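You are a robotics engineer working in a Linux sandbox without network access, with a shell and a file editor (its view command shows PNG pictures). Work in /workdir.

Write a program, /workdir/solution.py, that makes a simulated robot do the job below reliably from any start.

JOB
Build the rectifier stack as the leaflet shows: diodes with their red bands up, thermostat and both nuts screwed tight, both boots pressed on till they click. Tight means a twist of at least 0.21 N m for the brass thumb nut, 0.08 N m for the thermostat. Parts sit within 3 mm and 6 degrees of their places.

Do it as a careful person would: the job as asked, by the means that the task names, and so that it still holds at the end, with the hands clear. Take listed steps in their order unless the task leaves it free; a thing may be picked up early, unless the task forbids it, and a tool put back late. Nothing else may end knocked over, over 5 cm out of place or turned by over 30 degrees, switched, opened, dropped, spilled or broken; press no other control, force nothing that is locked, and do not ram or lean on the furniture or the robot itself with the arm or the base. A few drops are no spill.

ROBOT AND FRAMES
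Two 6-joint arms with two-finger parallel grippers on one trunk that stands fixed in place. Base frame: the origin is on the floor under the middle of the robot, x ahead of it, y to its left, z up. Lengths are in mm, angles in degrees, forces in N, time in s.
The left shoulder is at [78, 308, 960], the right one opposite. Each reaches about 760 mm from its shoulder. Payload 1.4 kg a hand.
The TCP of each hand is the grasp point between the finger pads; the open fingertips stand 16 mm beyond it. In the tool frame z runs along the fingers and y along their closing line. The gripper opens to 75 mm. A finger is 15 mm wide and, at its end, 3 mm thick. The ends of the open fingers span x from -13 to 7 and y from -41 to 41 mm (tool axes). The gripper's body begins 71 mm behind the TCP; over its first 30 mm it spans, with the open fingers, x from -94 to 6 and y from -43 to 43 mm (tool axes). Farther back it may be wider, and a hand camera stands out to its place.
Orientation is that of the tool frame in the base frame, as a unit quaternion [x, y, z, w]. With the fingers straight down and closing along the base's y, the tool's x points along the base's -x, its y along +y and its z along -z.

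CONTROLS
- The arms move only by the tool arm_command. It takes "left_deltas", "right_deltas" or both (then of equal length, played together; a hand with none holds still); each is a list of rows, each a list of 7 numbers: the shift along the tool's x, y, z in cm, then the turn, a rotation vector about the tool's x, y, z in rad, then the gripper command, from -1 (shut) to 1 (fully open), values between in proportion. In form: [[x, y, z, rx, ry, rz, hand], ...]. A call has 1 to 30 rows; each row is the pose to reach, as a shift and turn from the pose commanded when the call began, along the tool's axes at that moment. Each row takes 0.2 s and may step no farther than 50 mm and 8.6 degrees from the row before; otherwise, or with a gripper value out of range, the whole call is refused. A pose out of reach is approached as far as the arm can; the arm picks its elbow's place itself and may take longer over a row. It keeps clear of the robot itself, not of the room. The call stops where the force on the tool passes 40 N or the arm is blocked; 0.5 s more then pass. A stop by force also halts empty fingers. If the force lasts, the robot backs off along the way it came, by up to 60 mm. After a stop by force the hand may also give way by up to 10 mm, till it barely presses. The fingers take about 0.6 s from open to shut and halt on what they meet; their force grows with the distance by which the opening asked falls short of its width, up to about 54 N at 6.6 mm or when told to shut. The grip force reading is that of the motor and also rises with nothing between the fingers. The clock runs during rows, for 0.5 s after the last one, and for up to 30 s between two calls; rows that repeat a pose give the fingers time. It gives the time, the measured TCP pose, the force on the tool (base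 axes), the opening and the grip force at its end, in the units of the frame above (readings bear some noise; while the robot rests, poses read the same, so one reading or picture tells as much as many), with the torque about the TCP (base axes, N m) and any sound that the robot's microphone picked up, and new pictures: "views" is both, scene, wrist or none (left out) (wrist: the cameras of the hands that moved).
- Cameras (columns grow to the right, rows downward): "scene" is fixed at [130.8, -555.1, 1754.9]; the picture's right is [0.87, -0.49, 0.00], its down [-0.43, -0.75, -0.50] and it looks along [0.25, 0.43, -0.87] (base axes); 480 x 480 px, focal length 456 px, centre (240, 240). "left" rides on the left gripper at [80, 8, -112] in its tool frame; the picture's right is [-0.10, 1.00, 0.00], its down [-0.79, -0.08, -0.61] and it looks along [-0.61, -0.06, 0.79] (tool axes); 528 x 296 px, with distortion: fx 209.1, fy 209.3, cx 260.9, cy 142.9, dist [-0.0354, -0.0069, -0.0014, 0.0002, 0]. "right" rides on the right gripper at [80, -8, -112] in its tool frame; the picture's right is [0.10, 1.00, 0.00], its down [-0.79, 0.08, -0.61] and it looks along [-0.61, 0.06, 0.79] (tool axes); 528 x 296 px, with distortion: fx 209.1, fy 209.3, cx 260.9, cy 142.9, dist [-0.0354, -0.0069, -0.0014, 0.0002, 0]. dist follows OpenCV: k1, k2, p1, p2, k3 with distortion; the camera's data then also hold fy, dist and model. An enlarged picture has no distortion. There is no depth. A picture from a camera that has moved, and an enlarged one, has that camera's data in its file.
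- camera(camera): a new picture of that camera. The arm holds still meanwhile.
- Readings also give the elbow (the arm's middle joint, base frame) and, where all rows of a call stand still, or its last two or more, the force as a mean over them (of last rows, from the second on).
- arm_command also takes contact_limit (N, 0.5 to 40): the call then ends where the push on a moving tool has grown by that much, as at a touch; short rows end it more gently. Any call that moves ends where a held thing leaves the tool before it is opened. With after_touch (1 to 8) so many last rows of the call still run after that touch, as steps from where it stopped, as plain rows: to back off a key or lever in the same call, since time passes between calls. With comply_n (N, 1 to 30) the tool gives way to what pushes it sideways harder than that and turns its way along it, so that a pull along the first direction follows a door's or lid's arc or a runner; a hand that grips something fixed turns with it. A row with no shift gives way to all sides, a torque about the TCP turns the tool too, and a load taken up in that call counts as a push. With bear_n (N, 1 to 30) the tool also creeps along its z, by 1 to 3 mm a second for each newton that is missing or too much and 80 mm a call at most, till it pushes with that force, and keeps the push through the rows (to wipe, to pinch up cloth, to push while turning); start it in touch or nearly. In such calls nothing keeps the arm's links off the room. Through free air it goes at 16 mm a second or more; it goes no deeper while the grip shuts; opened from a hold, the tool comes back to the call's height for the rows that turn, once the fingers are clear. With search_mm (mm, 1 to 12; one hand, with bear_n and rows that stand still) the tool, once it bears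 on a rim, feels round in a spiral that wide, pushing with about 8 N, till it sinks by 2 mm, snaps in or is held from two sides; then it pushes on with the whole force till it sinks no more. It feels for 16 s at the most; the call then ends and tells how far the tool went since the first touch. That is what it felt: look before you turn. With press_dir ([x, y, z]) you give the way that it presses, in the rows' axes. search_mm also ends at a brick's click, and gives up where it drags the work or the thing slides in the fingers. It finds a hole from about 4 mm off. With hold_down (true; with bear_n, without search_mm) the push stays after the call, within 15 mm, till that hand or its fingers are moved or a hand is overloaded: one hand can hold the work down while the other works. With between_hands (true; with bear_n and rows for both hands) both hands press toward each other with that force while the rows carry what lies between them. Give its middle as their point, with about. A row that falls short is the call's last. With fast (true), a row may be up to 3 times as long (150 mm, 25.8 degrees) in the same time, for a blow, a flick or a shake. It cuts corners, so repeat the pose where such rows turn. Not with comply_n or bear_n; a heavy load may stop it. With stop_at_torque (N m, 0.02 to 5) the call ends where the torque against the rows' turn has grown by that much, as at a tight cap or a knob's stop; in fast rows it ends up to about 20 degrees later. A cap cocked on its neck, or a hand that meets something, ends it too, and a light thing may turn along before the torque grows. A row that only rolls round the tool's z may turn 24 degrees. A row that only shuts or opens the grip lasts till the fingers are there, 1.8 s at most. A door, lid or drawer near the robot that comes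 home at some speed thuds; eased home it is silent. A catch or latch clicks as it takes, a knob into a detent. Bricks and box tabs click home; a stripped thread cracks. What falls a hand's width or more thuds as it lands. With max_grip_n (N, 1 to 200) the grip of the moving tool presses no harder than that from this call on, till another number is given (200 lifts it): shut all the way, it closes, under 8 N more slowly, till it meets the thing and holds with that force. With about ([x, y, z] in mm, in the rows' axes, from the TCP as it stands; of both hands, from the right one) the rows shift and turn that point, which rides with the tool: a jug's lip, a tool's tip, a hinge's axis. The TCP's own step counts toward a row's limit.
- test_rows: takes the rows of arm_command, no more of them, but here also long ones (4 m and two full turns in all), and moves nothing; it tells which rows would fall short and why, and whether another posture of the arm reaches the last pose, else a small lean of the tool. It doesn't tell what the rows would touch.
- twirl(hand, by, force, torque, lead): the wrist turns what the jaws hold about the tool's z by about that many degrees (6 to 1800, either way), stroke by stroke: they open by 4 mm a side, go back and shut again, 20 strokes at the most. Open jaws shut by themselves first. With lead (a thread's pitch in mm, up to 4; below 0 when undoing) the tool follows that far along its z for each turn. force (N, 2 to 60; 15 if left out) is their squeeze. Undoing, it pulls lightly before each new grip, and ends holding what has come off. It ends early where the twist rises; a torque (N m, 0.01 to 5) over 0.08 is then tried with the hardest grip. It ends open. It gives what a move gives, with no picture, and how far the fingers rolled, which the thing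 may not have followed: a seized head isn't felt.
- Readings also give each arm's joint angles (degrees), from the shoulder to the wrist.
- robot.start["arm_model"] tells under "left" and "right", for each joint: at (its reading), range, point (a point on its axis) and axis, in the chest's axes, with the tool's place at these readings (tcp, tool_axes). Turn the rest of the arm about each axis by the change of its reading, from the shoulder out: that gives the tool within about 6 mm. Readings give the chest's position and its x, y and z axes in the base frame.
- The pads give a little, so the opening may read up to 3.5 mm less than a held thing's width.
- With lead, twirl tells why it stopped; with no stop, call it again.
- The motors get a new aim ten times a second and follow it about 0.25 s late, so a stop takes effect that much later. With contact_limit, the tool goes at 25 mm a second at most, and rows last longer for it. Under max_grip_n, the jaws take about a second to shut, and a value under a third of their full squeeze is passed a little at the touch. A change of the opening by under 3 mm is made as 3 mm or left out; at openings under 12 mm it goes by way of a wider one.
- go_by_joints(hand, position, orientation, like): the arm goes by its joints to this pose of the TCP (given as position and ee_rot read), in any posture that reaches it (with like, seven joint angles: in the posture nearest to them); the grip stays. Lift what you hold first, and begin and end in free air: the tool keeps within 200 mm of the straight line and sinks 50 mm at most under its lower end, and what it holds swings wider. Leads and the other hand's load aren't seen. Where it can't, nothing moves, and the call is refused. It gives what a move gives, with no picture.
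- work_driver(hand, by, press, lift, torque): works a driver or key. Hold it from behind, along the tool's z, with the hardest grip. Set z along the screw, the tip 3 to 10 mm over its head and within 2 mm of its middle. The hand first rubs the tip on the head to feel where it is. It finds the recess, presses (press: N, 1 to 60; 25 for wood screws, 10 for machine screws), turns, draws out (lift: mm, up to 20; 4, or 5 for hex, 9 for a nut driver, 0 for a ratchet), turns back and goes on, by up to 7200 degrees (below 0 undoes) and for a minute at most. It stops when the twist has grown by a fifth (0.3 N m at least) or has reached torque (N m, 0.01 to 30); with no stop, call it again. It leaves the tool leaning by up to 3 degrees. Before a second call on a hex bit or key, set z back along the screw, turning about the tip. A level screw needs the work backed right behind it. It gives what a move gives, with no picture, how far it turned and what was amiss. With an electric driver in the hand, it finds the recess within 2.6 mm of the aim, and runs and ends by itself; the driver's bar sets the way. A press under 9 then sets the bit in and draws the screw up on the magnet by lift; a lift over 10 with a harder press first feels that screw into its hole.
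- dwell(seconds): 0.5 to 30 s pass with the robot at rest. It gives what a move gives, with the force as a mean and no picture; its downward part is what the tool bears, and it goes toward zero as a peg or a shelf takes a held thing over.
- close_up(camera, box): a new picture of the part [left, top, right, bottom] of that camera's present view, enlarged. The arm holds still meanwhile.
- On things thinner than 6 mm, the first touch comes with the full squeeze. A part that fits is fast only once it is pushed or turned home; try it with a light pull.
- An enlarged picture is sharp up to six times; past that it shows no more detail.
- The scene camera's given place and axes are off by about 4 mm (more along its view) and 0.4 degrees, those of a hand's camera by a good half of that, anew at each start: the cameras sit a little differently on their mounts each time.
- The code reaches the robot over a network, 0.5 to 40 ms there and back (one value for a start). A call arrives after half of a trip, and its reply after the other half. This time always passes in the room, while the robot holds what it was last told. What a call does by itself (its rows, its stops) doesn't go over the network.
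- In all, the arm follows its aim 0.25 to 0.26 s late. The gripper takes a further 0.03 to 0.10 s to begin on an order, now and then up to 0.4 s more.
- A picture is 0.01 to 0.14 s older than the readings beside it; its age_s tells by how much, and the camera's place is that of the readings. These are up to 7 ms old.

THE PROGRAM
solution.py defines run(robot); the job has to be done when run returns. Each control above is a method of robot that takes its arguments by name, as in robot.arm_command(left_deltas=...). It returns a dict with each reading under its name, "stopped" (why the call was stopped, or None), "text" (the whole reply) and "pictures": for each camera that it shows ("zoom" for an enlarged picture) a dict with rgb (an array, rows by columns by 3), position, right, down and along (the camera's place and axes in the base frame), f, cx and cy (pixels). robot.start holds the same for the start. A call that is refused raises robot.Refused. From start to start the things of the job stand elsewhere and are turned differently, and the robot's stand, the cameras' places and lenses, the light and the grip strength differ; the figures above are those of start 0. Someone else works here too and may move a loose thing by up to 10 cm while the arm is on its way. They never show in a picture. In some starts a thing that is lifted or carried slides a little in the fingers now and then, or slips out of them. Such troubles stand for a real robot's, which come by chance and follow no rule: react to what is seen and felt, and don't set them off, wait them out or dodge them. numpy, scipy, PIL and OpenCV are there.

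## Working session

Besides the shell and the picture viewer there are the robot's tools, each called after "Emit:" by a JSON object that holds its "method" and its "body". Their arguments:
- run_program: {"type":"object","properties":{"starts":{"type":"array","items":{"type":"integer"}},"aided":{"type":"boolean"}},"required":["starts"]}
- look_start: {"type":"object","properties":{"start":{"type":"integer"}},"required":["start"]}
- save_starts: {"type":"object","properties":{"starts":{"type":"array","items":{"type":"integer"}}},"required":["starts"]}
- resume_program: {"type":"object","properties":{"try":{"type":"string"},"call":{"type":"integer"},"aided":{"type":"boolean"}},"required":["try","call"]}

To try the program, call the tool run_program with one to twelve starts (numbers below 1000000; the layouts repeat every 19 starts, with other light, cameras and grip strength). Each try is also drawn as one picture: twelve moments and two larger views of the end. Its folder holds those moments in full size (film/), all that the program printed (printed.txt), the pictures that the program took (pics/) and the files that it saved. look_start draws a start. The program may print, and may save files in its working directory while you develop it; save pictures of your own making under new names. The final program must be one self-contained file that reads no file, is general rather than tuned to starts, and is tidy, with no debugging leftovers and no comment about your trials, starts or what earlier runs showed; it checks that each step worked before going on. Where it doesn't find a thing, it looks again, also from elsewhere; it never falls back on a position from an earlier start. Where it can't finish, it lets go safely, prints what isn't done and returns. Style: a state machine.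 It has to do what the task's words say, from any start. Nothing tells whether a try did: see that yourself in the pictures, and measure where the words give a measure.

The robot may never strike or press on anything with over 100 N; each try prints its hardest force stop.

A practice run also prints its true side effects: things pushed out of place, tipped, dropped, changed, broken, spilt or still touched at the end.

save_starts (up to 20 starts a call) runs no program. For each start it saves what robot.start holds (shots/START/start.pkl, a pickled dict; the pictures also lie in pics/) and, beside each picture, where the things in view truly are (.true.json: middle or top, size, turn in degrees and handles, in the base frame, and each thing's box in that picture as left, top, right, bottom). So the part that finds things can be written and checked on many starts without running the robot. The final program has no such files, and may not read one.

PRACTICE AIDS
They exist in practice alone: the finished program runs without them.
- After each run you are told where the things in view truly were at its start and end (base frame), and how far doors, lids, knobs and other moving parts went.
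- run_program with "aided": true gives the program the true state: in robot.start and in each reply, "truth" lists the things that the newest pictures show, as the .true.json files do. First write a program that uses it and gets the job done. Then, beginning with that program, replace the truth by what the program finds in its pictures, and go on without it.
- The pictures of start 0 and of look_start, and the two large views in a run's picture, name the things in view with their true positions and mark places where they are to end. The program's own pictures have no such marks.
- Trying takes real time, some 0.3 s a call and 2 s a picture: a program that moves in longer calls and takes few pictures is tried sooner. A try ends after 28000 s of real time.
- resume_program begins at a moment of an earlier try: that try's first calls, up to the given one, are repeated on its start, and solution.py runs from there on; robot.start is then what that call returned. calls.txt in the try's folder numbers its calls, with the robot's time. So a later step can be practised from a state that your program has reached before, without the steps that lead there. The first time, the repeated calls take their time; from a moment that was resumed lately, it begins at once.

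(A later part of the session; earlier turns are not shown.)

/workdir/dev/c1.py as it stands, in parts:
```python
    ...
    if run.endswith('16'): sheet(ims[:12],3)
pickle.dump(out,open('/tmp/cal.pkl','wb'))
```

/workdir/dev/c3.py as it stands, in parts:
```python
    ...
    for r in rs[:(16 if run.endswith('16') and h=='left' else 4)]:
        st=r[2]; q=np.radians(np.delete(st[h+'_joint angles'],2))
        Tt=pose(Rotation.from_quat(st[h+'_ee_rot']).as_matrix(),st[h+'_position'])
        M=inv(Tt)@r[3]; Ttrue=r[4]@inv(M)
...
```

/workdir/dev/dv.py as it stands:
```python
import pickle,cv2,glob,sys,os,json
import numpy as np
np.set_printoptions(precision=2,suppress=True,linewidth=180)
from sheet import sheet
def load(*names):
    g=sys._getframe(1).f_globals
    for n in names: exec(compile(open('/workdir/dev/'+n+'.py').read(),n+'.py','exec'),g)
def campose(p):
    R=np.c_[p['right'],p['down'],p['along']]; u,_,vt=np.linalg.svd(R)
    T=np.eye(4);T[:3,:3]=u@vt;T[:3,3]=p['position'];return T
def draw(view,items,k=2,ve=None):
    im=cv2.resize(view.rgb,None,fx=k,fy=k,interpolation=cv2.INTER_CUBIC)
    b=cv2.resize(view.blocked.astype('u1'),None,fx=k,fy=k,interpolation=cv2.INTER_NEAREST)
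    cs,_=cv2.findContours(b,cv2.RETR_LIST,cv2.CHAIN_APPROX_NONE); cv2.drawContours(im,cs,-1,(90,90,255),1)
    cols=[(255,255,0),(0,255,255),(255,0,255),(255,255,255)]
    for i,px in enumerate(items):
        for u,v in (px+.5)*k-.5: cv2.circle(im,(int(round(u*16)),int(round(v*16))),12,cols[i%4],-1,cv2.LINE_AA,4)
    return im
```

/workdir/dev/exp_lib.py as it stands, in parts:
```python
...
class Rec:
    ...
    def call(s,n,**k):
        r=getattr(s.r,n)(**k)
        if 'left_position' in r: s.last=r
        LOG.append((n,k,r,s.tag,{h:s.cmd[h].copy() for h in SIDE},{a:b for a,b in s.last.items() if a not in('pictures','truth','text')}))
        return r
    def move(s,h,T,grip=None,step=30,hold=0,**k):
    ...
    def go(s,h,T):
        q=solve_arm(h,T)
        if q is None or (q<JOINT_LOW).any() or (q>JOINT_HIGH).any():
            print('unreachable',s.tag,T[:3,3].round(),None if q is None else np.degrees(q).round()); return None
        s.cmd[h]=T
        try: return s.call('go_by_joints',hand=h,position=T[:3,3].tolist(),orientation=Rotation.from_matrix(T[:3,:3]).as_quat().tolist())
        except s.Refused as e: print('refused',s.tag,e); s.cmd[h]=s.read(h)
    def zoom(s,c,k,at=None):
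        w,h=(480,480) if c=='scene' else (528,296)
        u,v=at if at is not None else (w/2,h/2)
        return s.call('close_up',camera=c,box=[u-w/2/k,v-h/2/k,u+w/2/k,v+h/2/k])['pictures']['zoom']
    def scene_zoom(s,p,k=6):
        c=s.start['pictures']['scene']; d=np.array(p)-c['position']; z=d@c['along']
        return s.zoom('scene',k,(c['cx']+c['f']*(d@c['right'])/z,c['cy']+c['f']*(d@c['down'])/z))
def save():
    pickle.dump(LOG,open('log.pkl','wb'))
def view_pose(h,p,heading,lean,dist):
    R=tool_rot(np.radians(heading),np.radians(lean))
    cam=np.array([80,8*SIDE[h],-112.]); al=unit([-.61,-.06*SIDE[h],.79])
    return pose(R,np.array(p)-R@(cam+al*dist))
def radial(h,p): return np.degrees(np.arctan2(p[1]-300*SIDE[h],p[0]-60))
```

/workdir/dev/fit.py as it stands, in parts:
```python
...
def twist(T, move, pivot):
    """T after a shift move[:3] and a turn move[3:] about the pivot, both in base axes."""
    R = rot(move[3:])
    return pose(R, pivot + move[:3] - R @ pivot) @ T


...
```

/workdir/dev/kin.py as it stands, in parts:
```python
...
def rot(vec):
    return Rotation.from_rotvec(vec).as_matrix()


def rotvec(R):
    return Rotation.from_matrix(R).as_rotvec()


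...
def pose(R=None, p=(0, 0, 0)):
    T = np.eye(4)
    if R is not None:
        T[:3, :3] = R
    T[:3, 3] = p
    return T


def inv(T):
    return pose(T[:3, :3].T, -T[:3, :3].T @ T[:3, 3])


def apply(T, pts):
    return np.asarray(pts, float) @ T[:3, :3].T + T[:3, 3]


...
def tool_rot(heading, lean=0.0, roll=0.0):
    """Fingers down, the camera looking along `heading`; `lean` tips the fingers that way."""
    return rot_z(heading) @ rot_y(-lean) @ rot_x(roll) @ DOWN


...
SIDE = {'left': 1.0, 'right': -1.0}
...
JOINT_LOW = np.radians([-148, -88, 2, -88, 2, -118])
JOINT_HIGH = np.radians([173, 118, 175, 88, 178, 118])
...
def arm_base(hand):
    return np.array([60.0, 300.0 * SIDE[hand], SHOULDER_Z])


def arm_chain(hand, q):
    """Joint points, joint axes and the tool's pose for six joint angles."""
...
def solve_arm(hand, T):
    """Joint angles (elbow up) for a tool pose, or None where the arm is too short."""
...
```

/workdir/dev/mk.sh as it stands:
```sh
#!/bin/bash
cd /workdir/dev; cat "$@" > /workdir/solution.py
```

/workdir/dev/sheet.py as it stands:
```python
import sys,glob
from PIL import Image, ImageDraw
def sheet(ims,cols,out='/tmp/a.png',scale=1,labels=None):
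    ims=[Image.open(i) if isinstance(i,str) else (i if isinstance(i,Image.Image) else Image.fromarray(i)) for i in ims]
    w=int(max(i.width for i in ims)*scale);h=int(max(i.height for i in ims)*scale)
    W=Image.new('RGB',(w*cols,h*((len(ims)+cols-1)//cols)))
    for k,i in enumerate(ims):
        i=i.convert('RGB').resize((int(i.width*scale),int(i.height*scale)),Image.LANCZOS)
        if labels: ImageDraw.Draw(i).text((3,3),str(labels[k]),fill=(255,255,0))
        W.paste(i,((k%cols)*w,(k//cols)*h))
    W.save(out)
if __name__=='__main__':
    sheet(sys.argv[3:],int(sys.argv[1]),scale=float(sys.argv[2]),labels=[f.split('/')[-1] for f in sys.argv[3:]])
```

```bash
cd /workdir/dev && cat > c4.py <<'E'
from dv import *
load('kin','fit')
from scipy.optimize import least_squares
cal=pickle.load(open('/tmp/cal.pkl','rb'))
MASS=[0,0,1.4,1.0,.47,.4,1.1]
def grav(h,q):
    P,A,T=arm_chain(h,q)
    coms=[P[1],(P[1]+P[2])/2,(P[2]+P[3])/2,P[4],P[5],apply(T,[-44,0,-90])]
    m=[0,1.4,1.0,.47,.4,.9]
    return np.array([sum(A[i]@np.cross(coms[j]-P[i],[0,0,-9.81*m[j]]) for j in range(i,6))/1000 for i in range(6)])
for run,rows in cal.items():
  T0=np.array((404,-81,775) if run.endswith('16') else (402,-93,775),float)
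  for h in SIDE:
    rs=[r for r in rows if r[0]==h and r[5]>.7]
    D=[]
    for r in rs:
        st=r[2]; Tt=pose(Rotation.from_quat(st[h+'_ee_rot']).as_matrix(),st[h+'_position'])
        q=np.radians(np.delete(st[h+'_joint angles'],2)); q2=solve_arm(h,Tt)
        D.append((q2 if q2 is not None else q,inv(Tt)@r[3],r[4],grav(h,q)))
    def res(x,mode):
        out=[]
        for q,M,Tc,g in D:
            dq=np.radians(x[:6])
            if 'g' in mode: dq=dq+np.radians(x[12:18])*g
            if 's' in mode: dq=dq+np.radians(x[18:24])*np.sign(g)*[0,1,1,1,1,1]
            if 'k' in mode: dq=dq+np.radians(x[24:30])*(q-np.radians([0,0,90,45,90,0]))
            T=arm_chain(h,q+dq)[2]@M@pose(rot(np.radians(x[9:12])),x[6:9])
            if 'b' in mode: T=twist(T,np.r_[x[30:33],np.radians(x[33:36])],arm_base(h))
            if 'c' in mode: T=T@pose(rot(np.radians(x[39:42])),x[36:39])
            E=Tc@inv(T)
            out+=list((apply(E,T0)-T0)/.7)+list(np.degrees(rotvec(E[:3,:3]))/.2)
        sg=np.r_[[3]*6,[2.5]*3,[.3]*3,[1]*6,[.5]*6,[2]*6,[5]*3,[2]*3,[10]*3,[4]*3]
        return np.r_[out,x/sg]
    for mode in ('','g','gs','gk','gb','gc','gbc'):
        s=least_squares(res,np.zeros(42),args=(mode,),loss='soft_l1'); e=s.fun[:-42].reshape(-1,6); x=s.x
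        print(run[-2:],h[0],mode.ljust(3),'rms',(np.sqrt((e**2).mean(0))*np.repeat([.7,.2],3)).round(2),'off',x[:6].round(1),'cam',x[6:12].round(1),*(('g',x[12:18].round(2)) if mode=='g' else ()),*(('s',x[18:24].round(2)) if 's' in mode else ()),*(('k',x[24:30].round(1)) if 'k' in mode else ()),*(('b',x[30:36].round(1)) if 'b' in mode else ()),*(('c',x[36:42].round(1)) if 'c' in mode else ()))
E
time python3 c4.py
```

```text
16 l     rms [1.82 1.95 2.28 0.25 0.27 0.19] off [ 0.8  1.1 -1.2  2.   2.8 -4.3] cam [-0.4 -3.   1.8 -0.2  0.2  0.2]
16 l g   rms [1.15 1.84 1.86 0.29 0.26 0.21] off [ 0.8  1.7  1.4  2.   2.9 -4.2] cam [-0.4 -5.3  2.  -0.2  0.2  0.2] g [-0.   -0.04 -0.56  1.04 -0.65  0.  ]
16 l gs  rms [1.12 1.74 1.77 0.29 0.24 0.21] off [ 0.8  1.6  1.3  1.9  2.8 -4.2] cam [-0.5 -5.2  2.2 -0.2  0.2  0.2] s [0.   0.04 0.03 0.05 0.24 0.09]
16 l gk  rms [0.99 1.3  1.77 0.29 0.24 0.2 ] off [ 1.4  0.7  3.9  1.1  2.8 -4.3] cam [-0.7 -5.5  0.7 -0.2  0.2  0.3] k [-0.8 -1.1  0.4  1.   1.  -0.4]
16 l gb  rms [0.75 0.69 0.42 0.15 0.11 0.14] off [ 1.   0.8  0.2  1.3  2.3 -3.4] cam [-1.8 -4.2  0.4 -0.2 -0.   0.1] b [ 9.1 -0.4  0.7  0.1 -1.5 -0.4]
16 l gc  rms [1.15 1.83 1.85 0.3  0.25 0.21] off [ 0.8  1.7  1.6  2.1  2.9 -2.1] cam [ 0.2 -0.3  0.1 -0.  -0.   0. ] c [ 4.  -5.7  2.2 -0.2 -1.1  1.9]
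16 l gbc rms [0.75 0.69 0.42 0.15 0.11 0.14] off [ 1.   0.8  0.2  1.2  2.3 -1.3] cam [ 0.2 -0.3  0.  -0.  -0.   0. ] b [ 9.  -0.2  1.5  0.1 -1.5 -0.4] c [ 2.6 -4.7  0.8 -0.2 -1.3  1.7]
16 r     rms [1.13 1.25 1.07 0.31 0.38 0.2 ] off [ 0.7 -0.   0.3 -0.6  1.5 -1.3] cam [ 2.1  0.4 -5.6 -0.4 -0.4 -0.5]
16 r g   rms [1.16 1.17 0.92 0.3  0.28 0.21] off [ 0.8 -0.7  1.3 -0.7  1.6 -1.2] cam [ 1.4  0.1 -5.2 -0.2 -0.3 -0.4] g [-0.    0.05 -0.15  0.29 -0.85  0.  ]
16 r gs  rms [1.1  1.   0.93 0.29 0.28 0.21] off [ 0.8 -0.7  1.7 -0.8  1.6 -1.3] cam [ 1.4 -0.  -4.8 -0.3 -0.3 -0.3] s [-0.   -0.02  0.04  0.03  0.25 -0.01]
16 r gk  rms [1.25 1.19 0.94 0.28 0.28 0.17] off [ 0.7 -1.2  1.8 -0.6  1.6 -1.2] cam [ 1.3 -0.1 -4.6 -0.2 -0.3 -0.3] k [ 0.3 -0.4  0.1 -0.1  0.3 -0. ]
16 r gb  rms [0.84 0.75 0.56 0.14 0.14 0.12] off [-0.   0.4  1.9 -1.   1.3 -2. ] cam [-1.2 -1.3 -4.2 -0.3  0.   0. ] b [-4.   5.6  0.8  0.1 -1.2 -0. ]
16 r gc  rms [1.16 1.17 0.93 0.29 0.29 0.21] off [ 0.8 -0.6  1.3 -0.8  1.6 -0.3] cam [-0.   0.  -0.3 -0.   0.  -0. ] c [-0.5  0.1 -5.1 -0.2  0.3 -1.1]
16 r gbc rms [0.84 0.75 0.56 0.14 0.14 0.12] off [-0.1  0.4  2.  -1.   1.3 -1.2] cam [-0.2 -0.1 -0.2 -0.   0.  -0. ] b [-4.   5.7  0.7  0.1 -1.2 -0. ] c [-2.6 -1.3 -4.1 -0.3  0.4 -0.5]
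12 l     rms [1.13 1.11 1.25 0.26 0.28 0.18] off [ 0.4 -0.3  0.9 -1.8  0.5  0.8] cam [-0.8  1.1 -7.  -0.   0.4  0.2]
12 l g   rms [0.82 1.01 1.01 0.18 0.2  0.17] off [ 0.5 -1.4  1.7 -1.6  0.5  0.8] cam [-0.5 -0.5 -5.1 -0.1  0.4  0.2] g [-0.    0.08 -0.13  0.26  0.6   0.  ]
12 l gs  rms [0.84 1.07 0.94 0.17 0.18 0.16] off [ 0.5 -1.4  2.6 -1.9  0.6  0.8] cam [-0.5 -0.2 -5.3 -0.1  0.4  0.2] s [ 0.   -0.03  0.05  0.17  0.1   0.02]
12 l gk  rms [0.8  0.89 0.83 0.18 0.19 0.19] off [ 0.2 -1.1  1.9 -1.8  0.5  0.8] cam [-0.3  0.2 -4.5  0.   0.4  0.2] k [ 0.4  0.7 -0.1  0.1  0.7  0.1]
12 l gb  rms [0.72 0.76 0.64 0.11 0.11 0.14] off [ 0.  -0.3 -0.4 -1.6  0.4  0.6] cam [ 1.9 -1.4 -3.1 -0.1  0.1  0. ] b [-6.2 -0.5  2.1  0.2 -0.5 -0. ]
12 l gc  rms [0.82 1.01 1.01 0.18 0.19 0.17] off [ 0.5 -1.4  1.7 -1.6  0.5  0.4] cam [-0.1 -0.  -0.3 -0.   0.  -0. ] c [-1.5 -0.4 -4.9 -0.1  0.7 -0.1]
12 l gbc rms [0.72 0.76 0.64 0.11 0.1  0.14] off [ 0.  -0.3 -0.4 -1.6  0.4  0.7] cam [ 0.1 -0.1 -0.2 -0.   0.   0. ] b [-6.2 -0.6  2.1  0.2 -0.5 -0. ] c [ 1.9 -1.4 -3.  -0.1  0.1  0.1]
12 r     rms [0.9  0.97 1.09 0.24 0.2  0.17] off [ 0.   0.   0.1  0.2  0.8 -0. ] cam [ 0.3 -0.9  3.7 -0.4 -0.2 -0.2]
12 r g   rms [0.73 1.04 0.97 0.24 0.17 0.17] off [ 0.1 -0.2 -1.5  0.6  0.8  0. ] cam [-0.1 -2.2  4.8 -0.4 -0.2 -0.1] g [ 0.    0.01  0.22  0.05 -0.01  0.  ]
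12 r gs  rms [0.7  0.91 0.94 0.25 0.17 0.16] off [ 0.1 -0.2 -1.3  0.6  0.8  0. ] cam [-0.1 -2.3  5.1 -0.5 -0.2 -0.1] s [-0.   -0.01 -0.03  0.    0.19  0.02]
12 r gk  rms [0.7  1.01 0.97 0.22 0.16 0.15] off [ 0.1  0.4 -2.3  1.1  0.9  0. ] cam [-0.1 -3.2  5.5 -0.4 -0.2 -0.1] k [ 0.1  0.9 -0.1 -0.4 -0.4 -0.1]
12 r gb  rms [0.58 0.78 0.47 0.16 0.14 0.15] off [-0.   0.1 -0.1  0.3  0.5  0. ] cam [-0.3 -1.5  3.3 -0.4 -0.1 -0. ] b [ 2.   2.1 -0.4 -0.1 -0.9 -0. ]
12 r gc  rms [0.73 1.05 0.98 0.23 0.17 0.17] off [ 0.1 -0.2 -1.5  0.7  0.9 -0.1] cam [ 0.  -0.2  0.3 -0.  -0.  -0. ] c [ 0.3 -2.5  4.8 -0.4 -0.3 -0. ]
12 r gbc rms [0.57 0.78 0.47 0.15 0.14 0.15] off [-0.   0.1 -0.1  0.3  0.5 -0.1] cam [-0.  -0.1  0.2 -0.  -0.   0. ] b [ 1.7  2.   0.8 -0.1 -0.9 -0. ] c [-0.  -2.4  3.9 -0.5 -0.1  0.1]
real	1m40.492s
user	2m16.903s
sys	0m0.056s
```

```bash
cd /workdir/dev && cat > e3.py <<'E'
def run(robot):
    R=Rec(robot)
    c=robot.start['pictures']['scene']
    def pt(u,v,z=740):
        r=c['along']+(u-c['cx'])/c['f']*c['right']+(v-c['cy'])/c['f']*c['down']; return c['position']+r*(z-c['position'][2])/r[2]
    try:
        R.go('right',pose(tool_rot(0),[330,-300,1150]))
        R.go('left',pose(tool_rot(0),[330,400,1050]))
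        th=pt(366,247); nut=pt(229,319); print(th,nut)
        R.tag='thermo'; R.scene_zoom(th,6); R.scene_zoom([721,435,748],6)
        for hd,g in ((0,1),(-85,1),(-85,-1)):
            R.tag='grip'; R.go('right',pose(tool_rot(np.radians(hd)),[400,-400,850])); R.move('right',R.cmd['right'],grip=g,hold=5)
            R.scene_zoom([420,-400,940],1.8)
        R.move('right',R.cmd['right'],grip=1,hold=5)
        for hd in (0,70):
            R.tag='nut'; R.go('right',view_pose('right',nut,radial('right',nut)+hd,15,190)); R.call('dwell',seconds=.5); R.zoom('right',5)
        for hd,ln,d in ((0,25,260),(35,35,220),(-35,35,220)):
            R.tag='thermo'; R.go('right',view_pose('right',th,radial('right',th)+hd,ln,d)); R.call('dwell',seconds=.5); R.zoom('right',5)
        for h in SIDE:
            R.go(h,pose(tool_rot(SIDE[h]*np.radians(0),np.radians(-10)),[380,SIDE[h]*300,880]))
            for g in (1,.5,0,-.5,-1):
                R.tag='finger'; R.move(h,R.cmd[h],grip=g,hold=5); R.zoom(h,1); R.zoom(h,3)
    finally: save()
E
./mk.sh kin.py exp_lib.py e3.py
```

```text
(no output)
```

Emit:
{"method": "run_program", "body": {"starts": [17]}}

```text
start 17: the program ran to its end; ended at 42 s after 59 calls; force stops 1, the hardest at 40 N; side effects: none; picture: runs/006_start17/film.png
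truly, at the start (base frame, mm): lower heat sink middle [500.0, -61.0, 785.0], turned 102.0 degrees; lower bus bar middle [510.0, 361.0, 752.0], turned -82.0 degrees; upper bus bar middle [553.0, -431.0, 748.0], turned -21.0 degrees; diode locator middle [661.0, 142.0, 745.0], turned -90.0 degrees; disc diode middle [591.0, 562.0, 740.0], turned 82.0 degrees; disc diode middle [416.0, 197.0, 740.0], turned -57.0 degrees; disc diode middle [527.0, 119.0, 740.0], turned -98.0 degrees; upper heat sink middle [721.0, 435.0, 748.0], turned -58.0 degrees; stud sleeve middle [299.0, -346.0, 748.0], turned 21.0 degrees; insulating collar middle [703.0, -276.0, 734.0], turned -104.0 degrees; thrust washer middle [516.0, -476.0, 744.0], turned -79.0 degrees; stud sleeve middle [419.0, 117.0, 748.0], turned 33.0 degrees; insulating collar middle [681.0, -195.0, 734.0], turned -179.0 degrees; thrust washer middle [567.0, -466.0, 743.0], turned -79.0 degrees; blue terminal boot middle [283.0, 443.0, 739.0], turned -69.0 degrees; red terminal boot middle [247.0, 332.0, 739.0], turned 89.0 degrees
truly, at the end (base frame, mm): lower heat sink middle [624.0, 74.0, 785.0], turned 137.0 degrees; lower bus bar middle [510.0, 361.0, 752.0], turned -82.0 degrees; upper bus bar middle [553.0, -431.0, 748.0], turned -21.0 degrees; diode locator middle [684.0, 207.0, 745.0], turned -64.0 degrees; disc diode middle [416.0, 197.0, 740.0], turned -57.0 degrees; disc diode middle [514.0, 163.0, 740.0], turned -76.0 degrees; upper heat sink middle [721.0, 435.0, 748.0], turned -58.0 degrees; stud sleeve middle [299.0, -346.0, 748.0], turned 21.0 degrees; insulating collar middle [703.0, -276.0, 734.0], turned -104.0 degrees; thrust washer middle [516.0, -476.0, 744.0], turned -79.0 degrees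; stud sleeve middle [419.0, 117.0, 748.0], turned 33.0 degrees; insulating collar middle [681.0, -195.0, 734.0], turned -179.0 degrees; thrust washer middle [567.0, -466.0, 743.0], turned -79.0 degrees; blue terminal boot middle [283.0, 443.0, 739.0], turned -69.0 degrees; red terminal boot middle [247.0, 332.0, 739.0], turned 89.0 degrees; brass thumb nut middle [339.0, -433.0, 737.0], turned -69.0 degrees
unreachable  [ 330. -300. 1150.] None
unreachable  [ 330.  400. 1050.] [-18.  15.  71.  94.  90. -18.]
[663.5136462  -37.65664207 740.        ] [ 319.57560403 -253.75865     740.        ]
refused nut it found no way there; nothing moved
```

```bash
cd /workdir/runs; python3 /workdir/dev/sheet.py 3 1.3 $(ls 006*/pics/*zoom.png | head -10)
```

```text
(no output)
```

View /tmp/a.png

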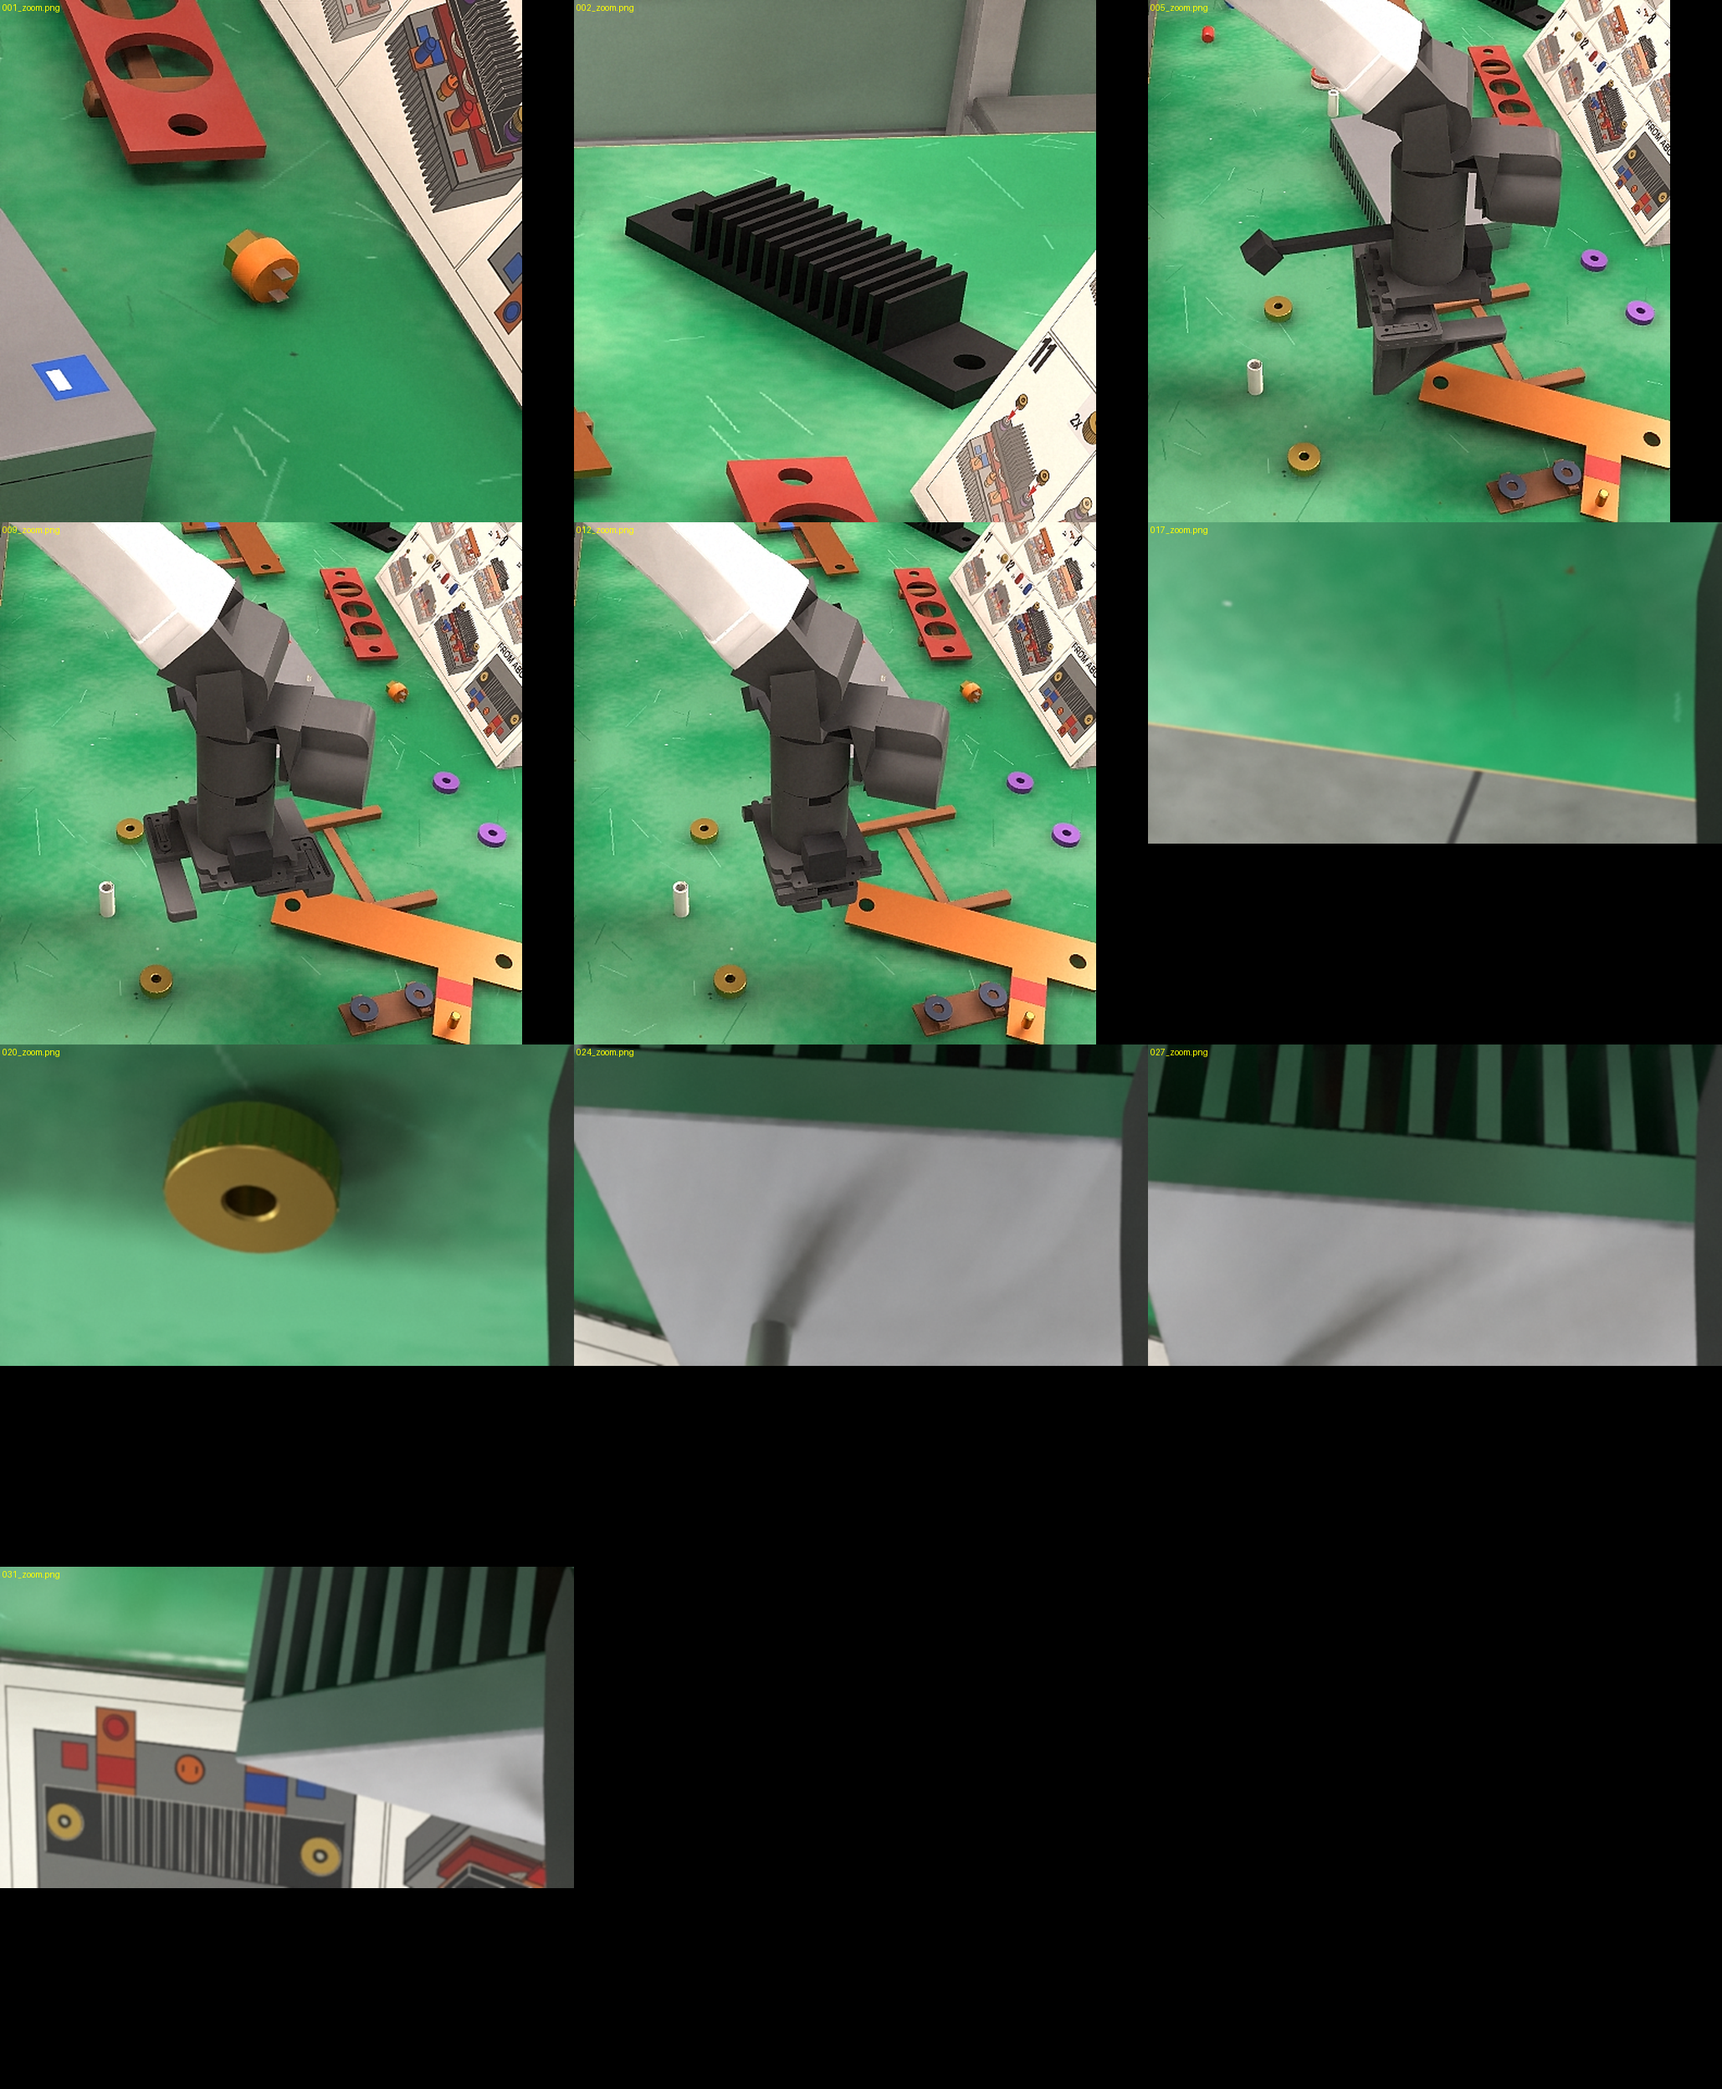

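```bash
cd /workdir
cd runs; python3 /workdir/dev/sheet.py 4 0.95 $(ls 006*/pics/*zoom.png | tail -20 | head -10)  $(ls 006*/pics/*zoom.png | tail -2)
```

```text
(no output)
```

View /tmp/a.png

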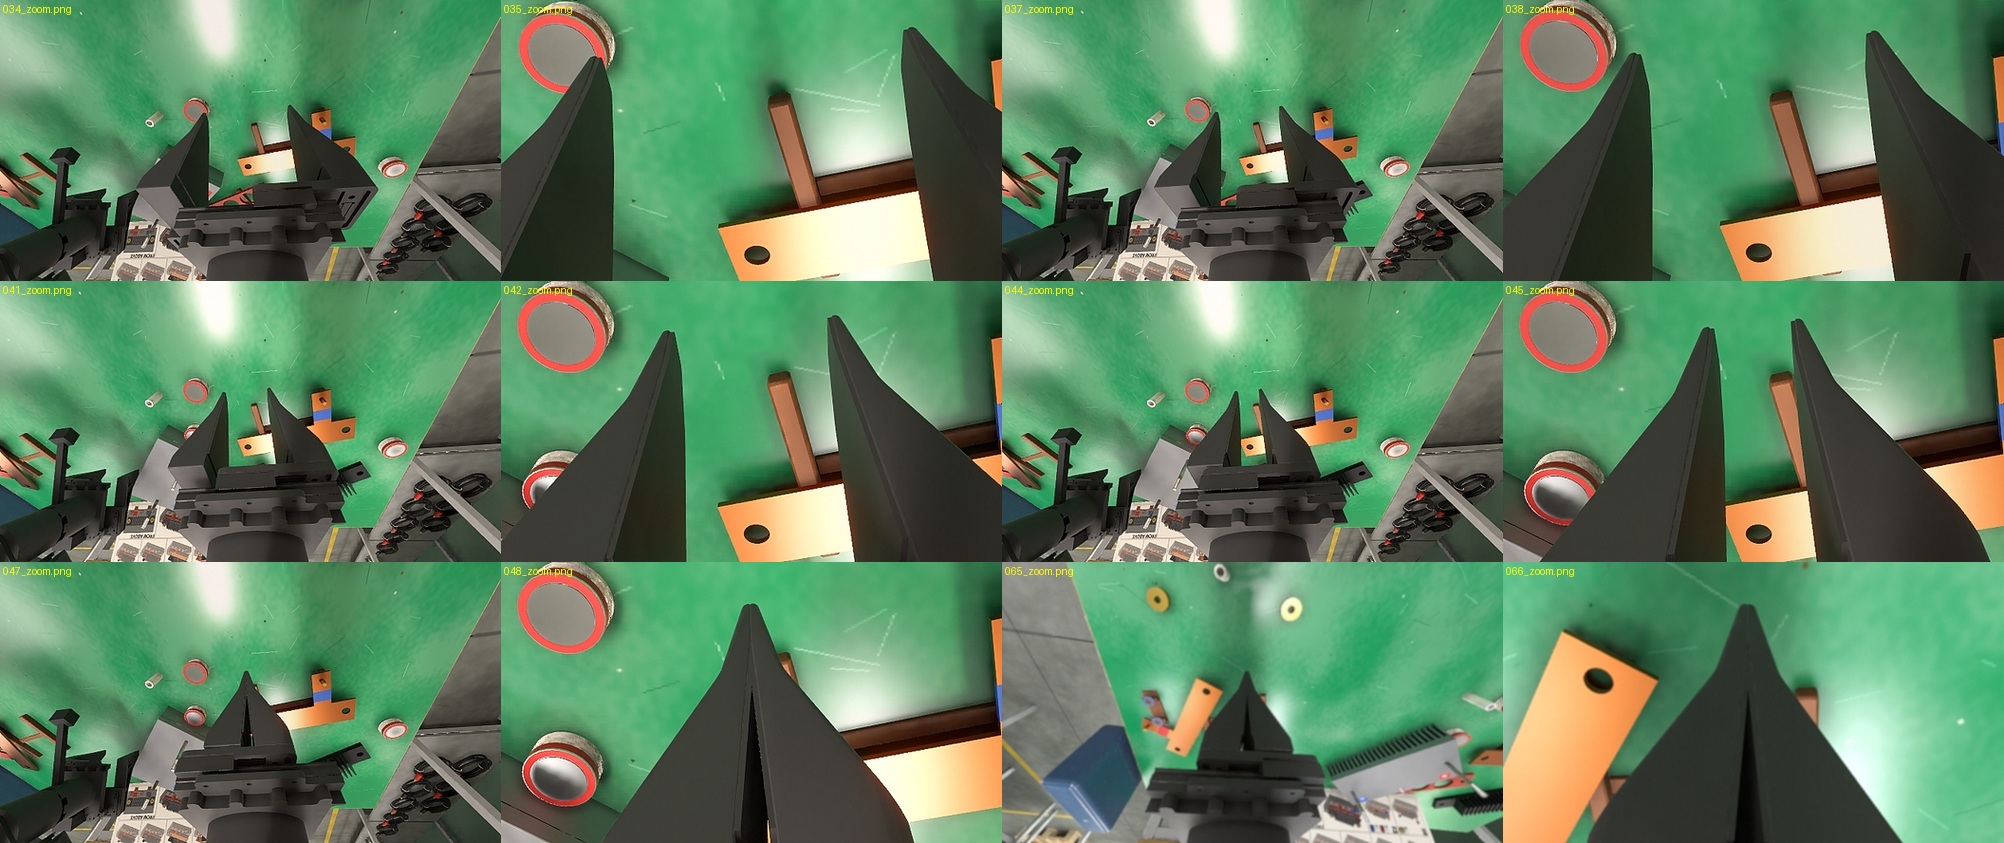

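```bash
cd /workdir/dev && python3 - <<'E'
import json,numpy as np
def tri(obs):
    A=np.zeros((3,3));b=np.zeros(3)
    for s,u,v in obs:
        c=json.load(open(f'../shots/{s}/pics/000_scene.json')); r=np.array(c['along'])+(u-240)/c['f']*np.array(c['right'])+(v-240)/c['f']*np.array(c['down']); r/=np.linalg.norm(r)
        M=np.eye(3)-np.outer(r,r);A+=M;b+=M@c['position']
    return np.linalg.solve(A,b)
print(tri([(17,77,358),(2,150,300),(11,161,356),(12,155,358),(5,262,382)]),tri([(17,77,382),(2,151,333),(11,163,425)]))
E
cat > e4.py <<'E'
def cyl(h,az,r,z,lean,turn=0):
    a=np.radians(az); b=arm_base(h)
    return pose(tool_rot(a+np.radians(turn),np.radians(lean)),[b[0]+r*np.cos(a),b[1]+r*np.sin(a),z])
def jmove(R,h,T,grip=None):
    if grip is not None: R.grip[h]=grip
    q0,q1=solve_arm(h,R.cmd[h]),solve_arm(h,T)
    assert (q1>JOINT_LOW).all() and (q1<JOINT_HIGH).all(), np.degrees(q1)
    n=2
    while True:
        P=[arm_chain(h,q0+(q1-q0)*i/n)[2] for i in range(n+1)]
        if all(np.linalg.norm(a[:3,3]-b[:3,3])<45 and np.linalg.norm(rotvec(a[:3,:3].T@b[:3,:3]))<.14 for a,b in zip(P,P[1:])): break
        n+=1
    P=P[1:]+[T]
    while P:
        rows=[[*((inv(R.cmd[h])@p)[:3,3]/10),*rotvec(R.cmd[h][:3,:3].T@p[:3,:3]),R.grip[h]] for p in P[:20]]
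        R.cmd[h]=P[:20][-1];P=P[20:]
        r=R.call('arm_command',**{h+'_deltas':[[float(x) for x in w] for w in rows]})
        if r['stopped']: print(r['stopped'])
def run(robot):
    R=Rec(robot)
    try:
        for h in SIDE: jmove(R,h,cyl(h,70*SIDE[h],260,1000,0),-1)
        for h in SIDE:
            s=SIDE[h]
            R.tag='survey'
            for az in (50,20,-10,-40):
                jmove(R,h,cyl(h,az*s,250,1000,0)); R.call('close_up',camera=h,box=[68,0,460,219])
            for az in (-42,-20,2,24,46):
                jmove(R,h,cyl(h,az*s,440,1030,12)); R.call('close_up',camera=h,box=[68,0,460,219])
            R.tag='finger'
            jmove(R,h,cyl(h,0,330,940,-5))
            for g in (-.4,.8):
                R.move(h,R.cmd[h],grip=g,hold=4); R.zoom(h,2.4)
            jmove(R,h,cyl(h,70*s,260,1000,0),-1)
    finally: save()
E
./mk.sh kin.py exp_lib.py e4.py
```

```text
[ 137.99092345 -454.58423957  885.82229829] [ 106.32977406 -509.50609405  864.74500872]
```

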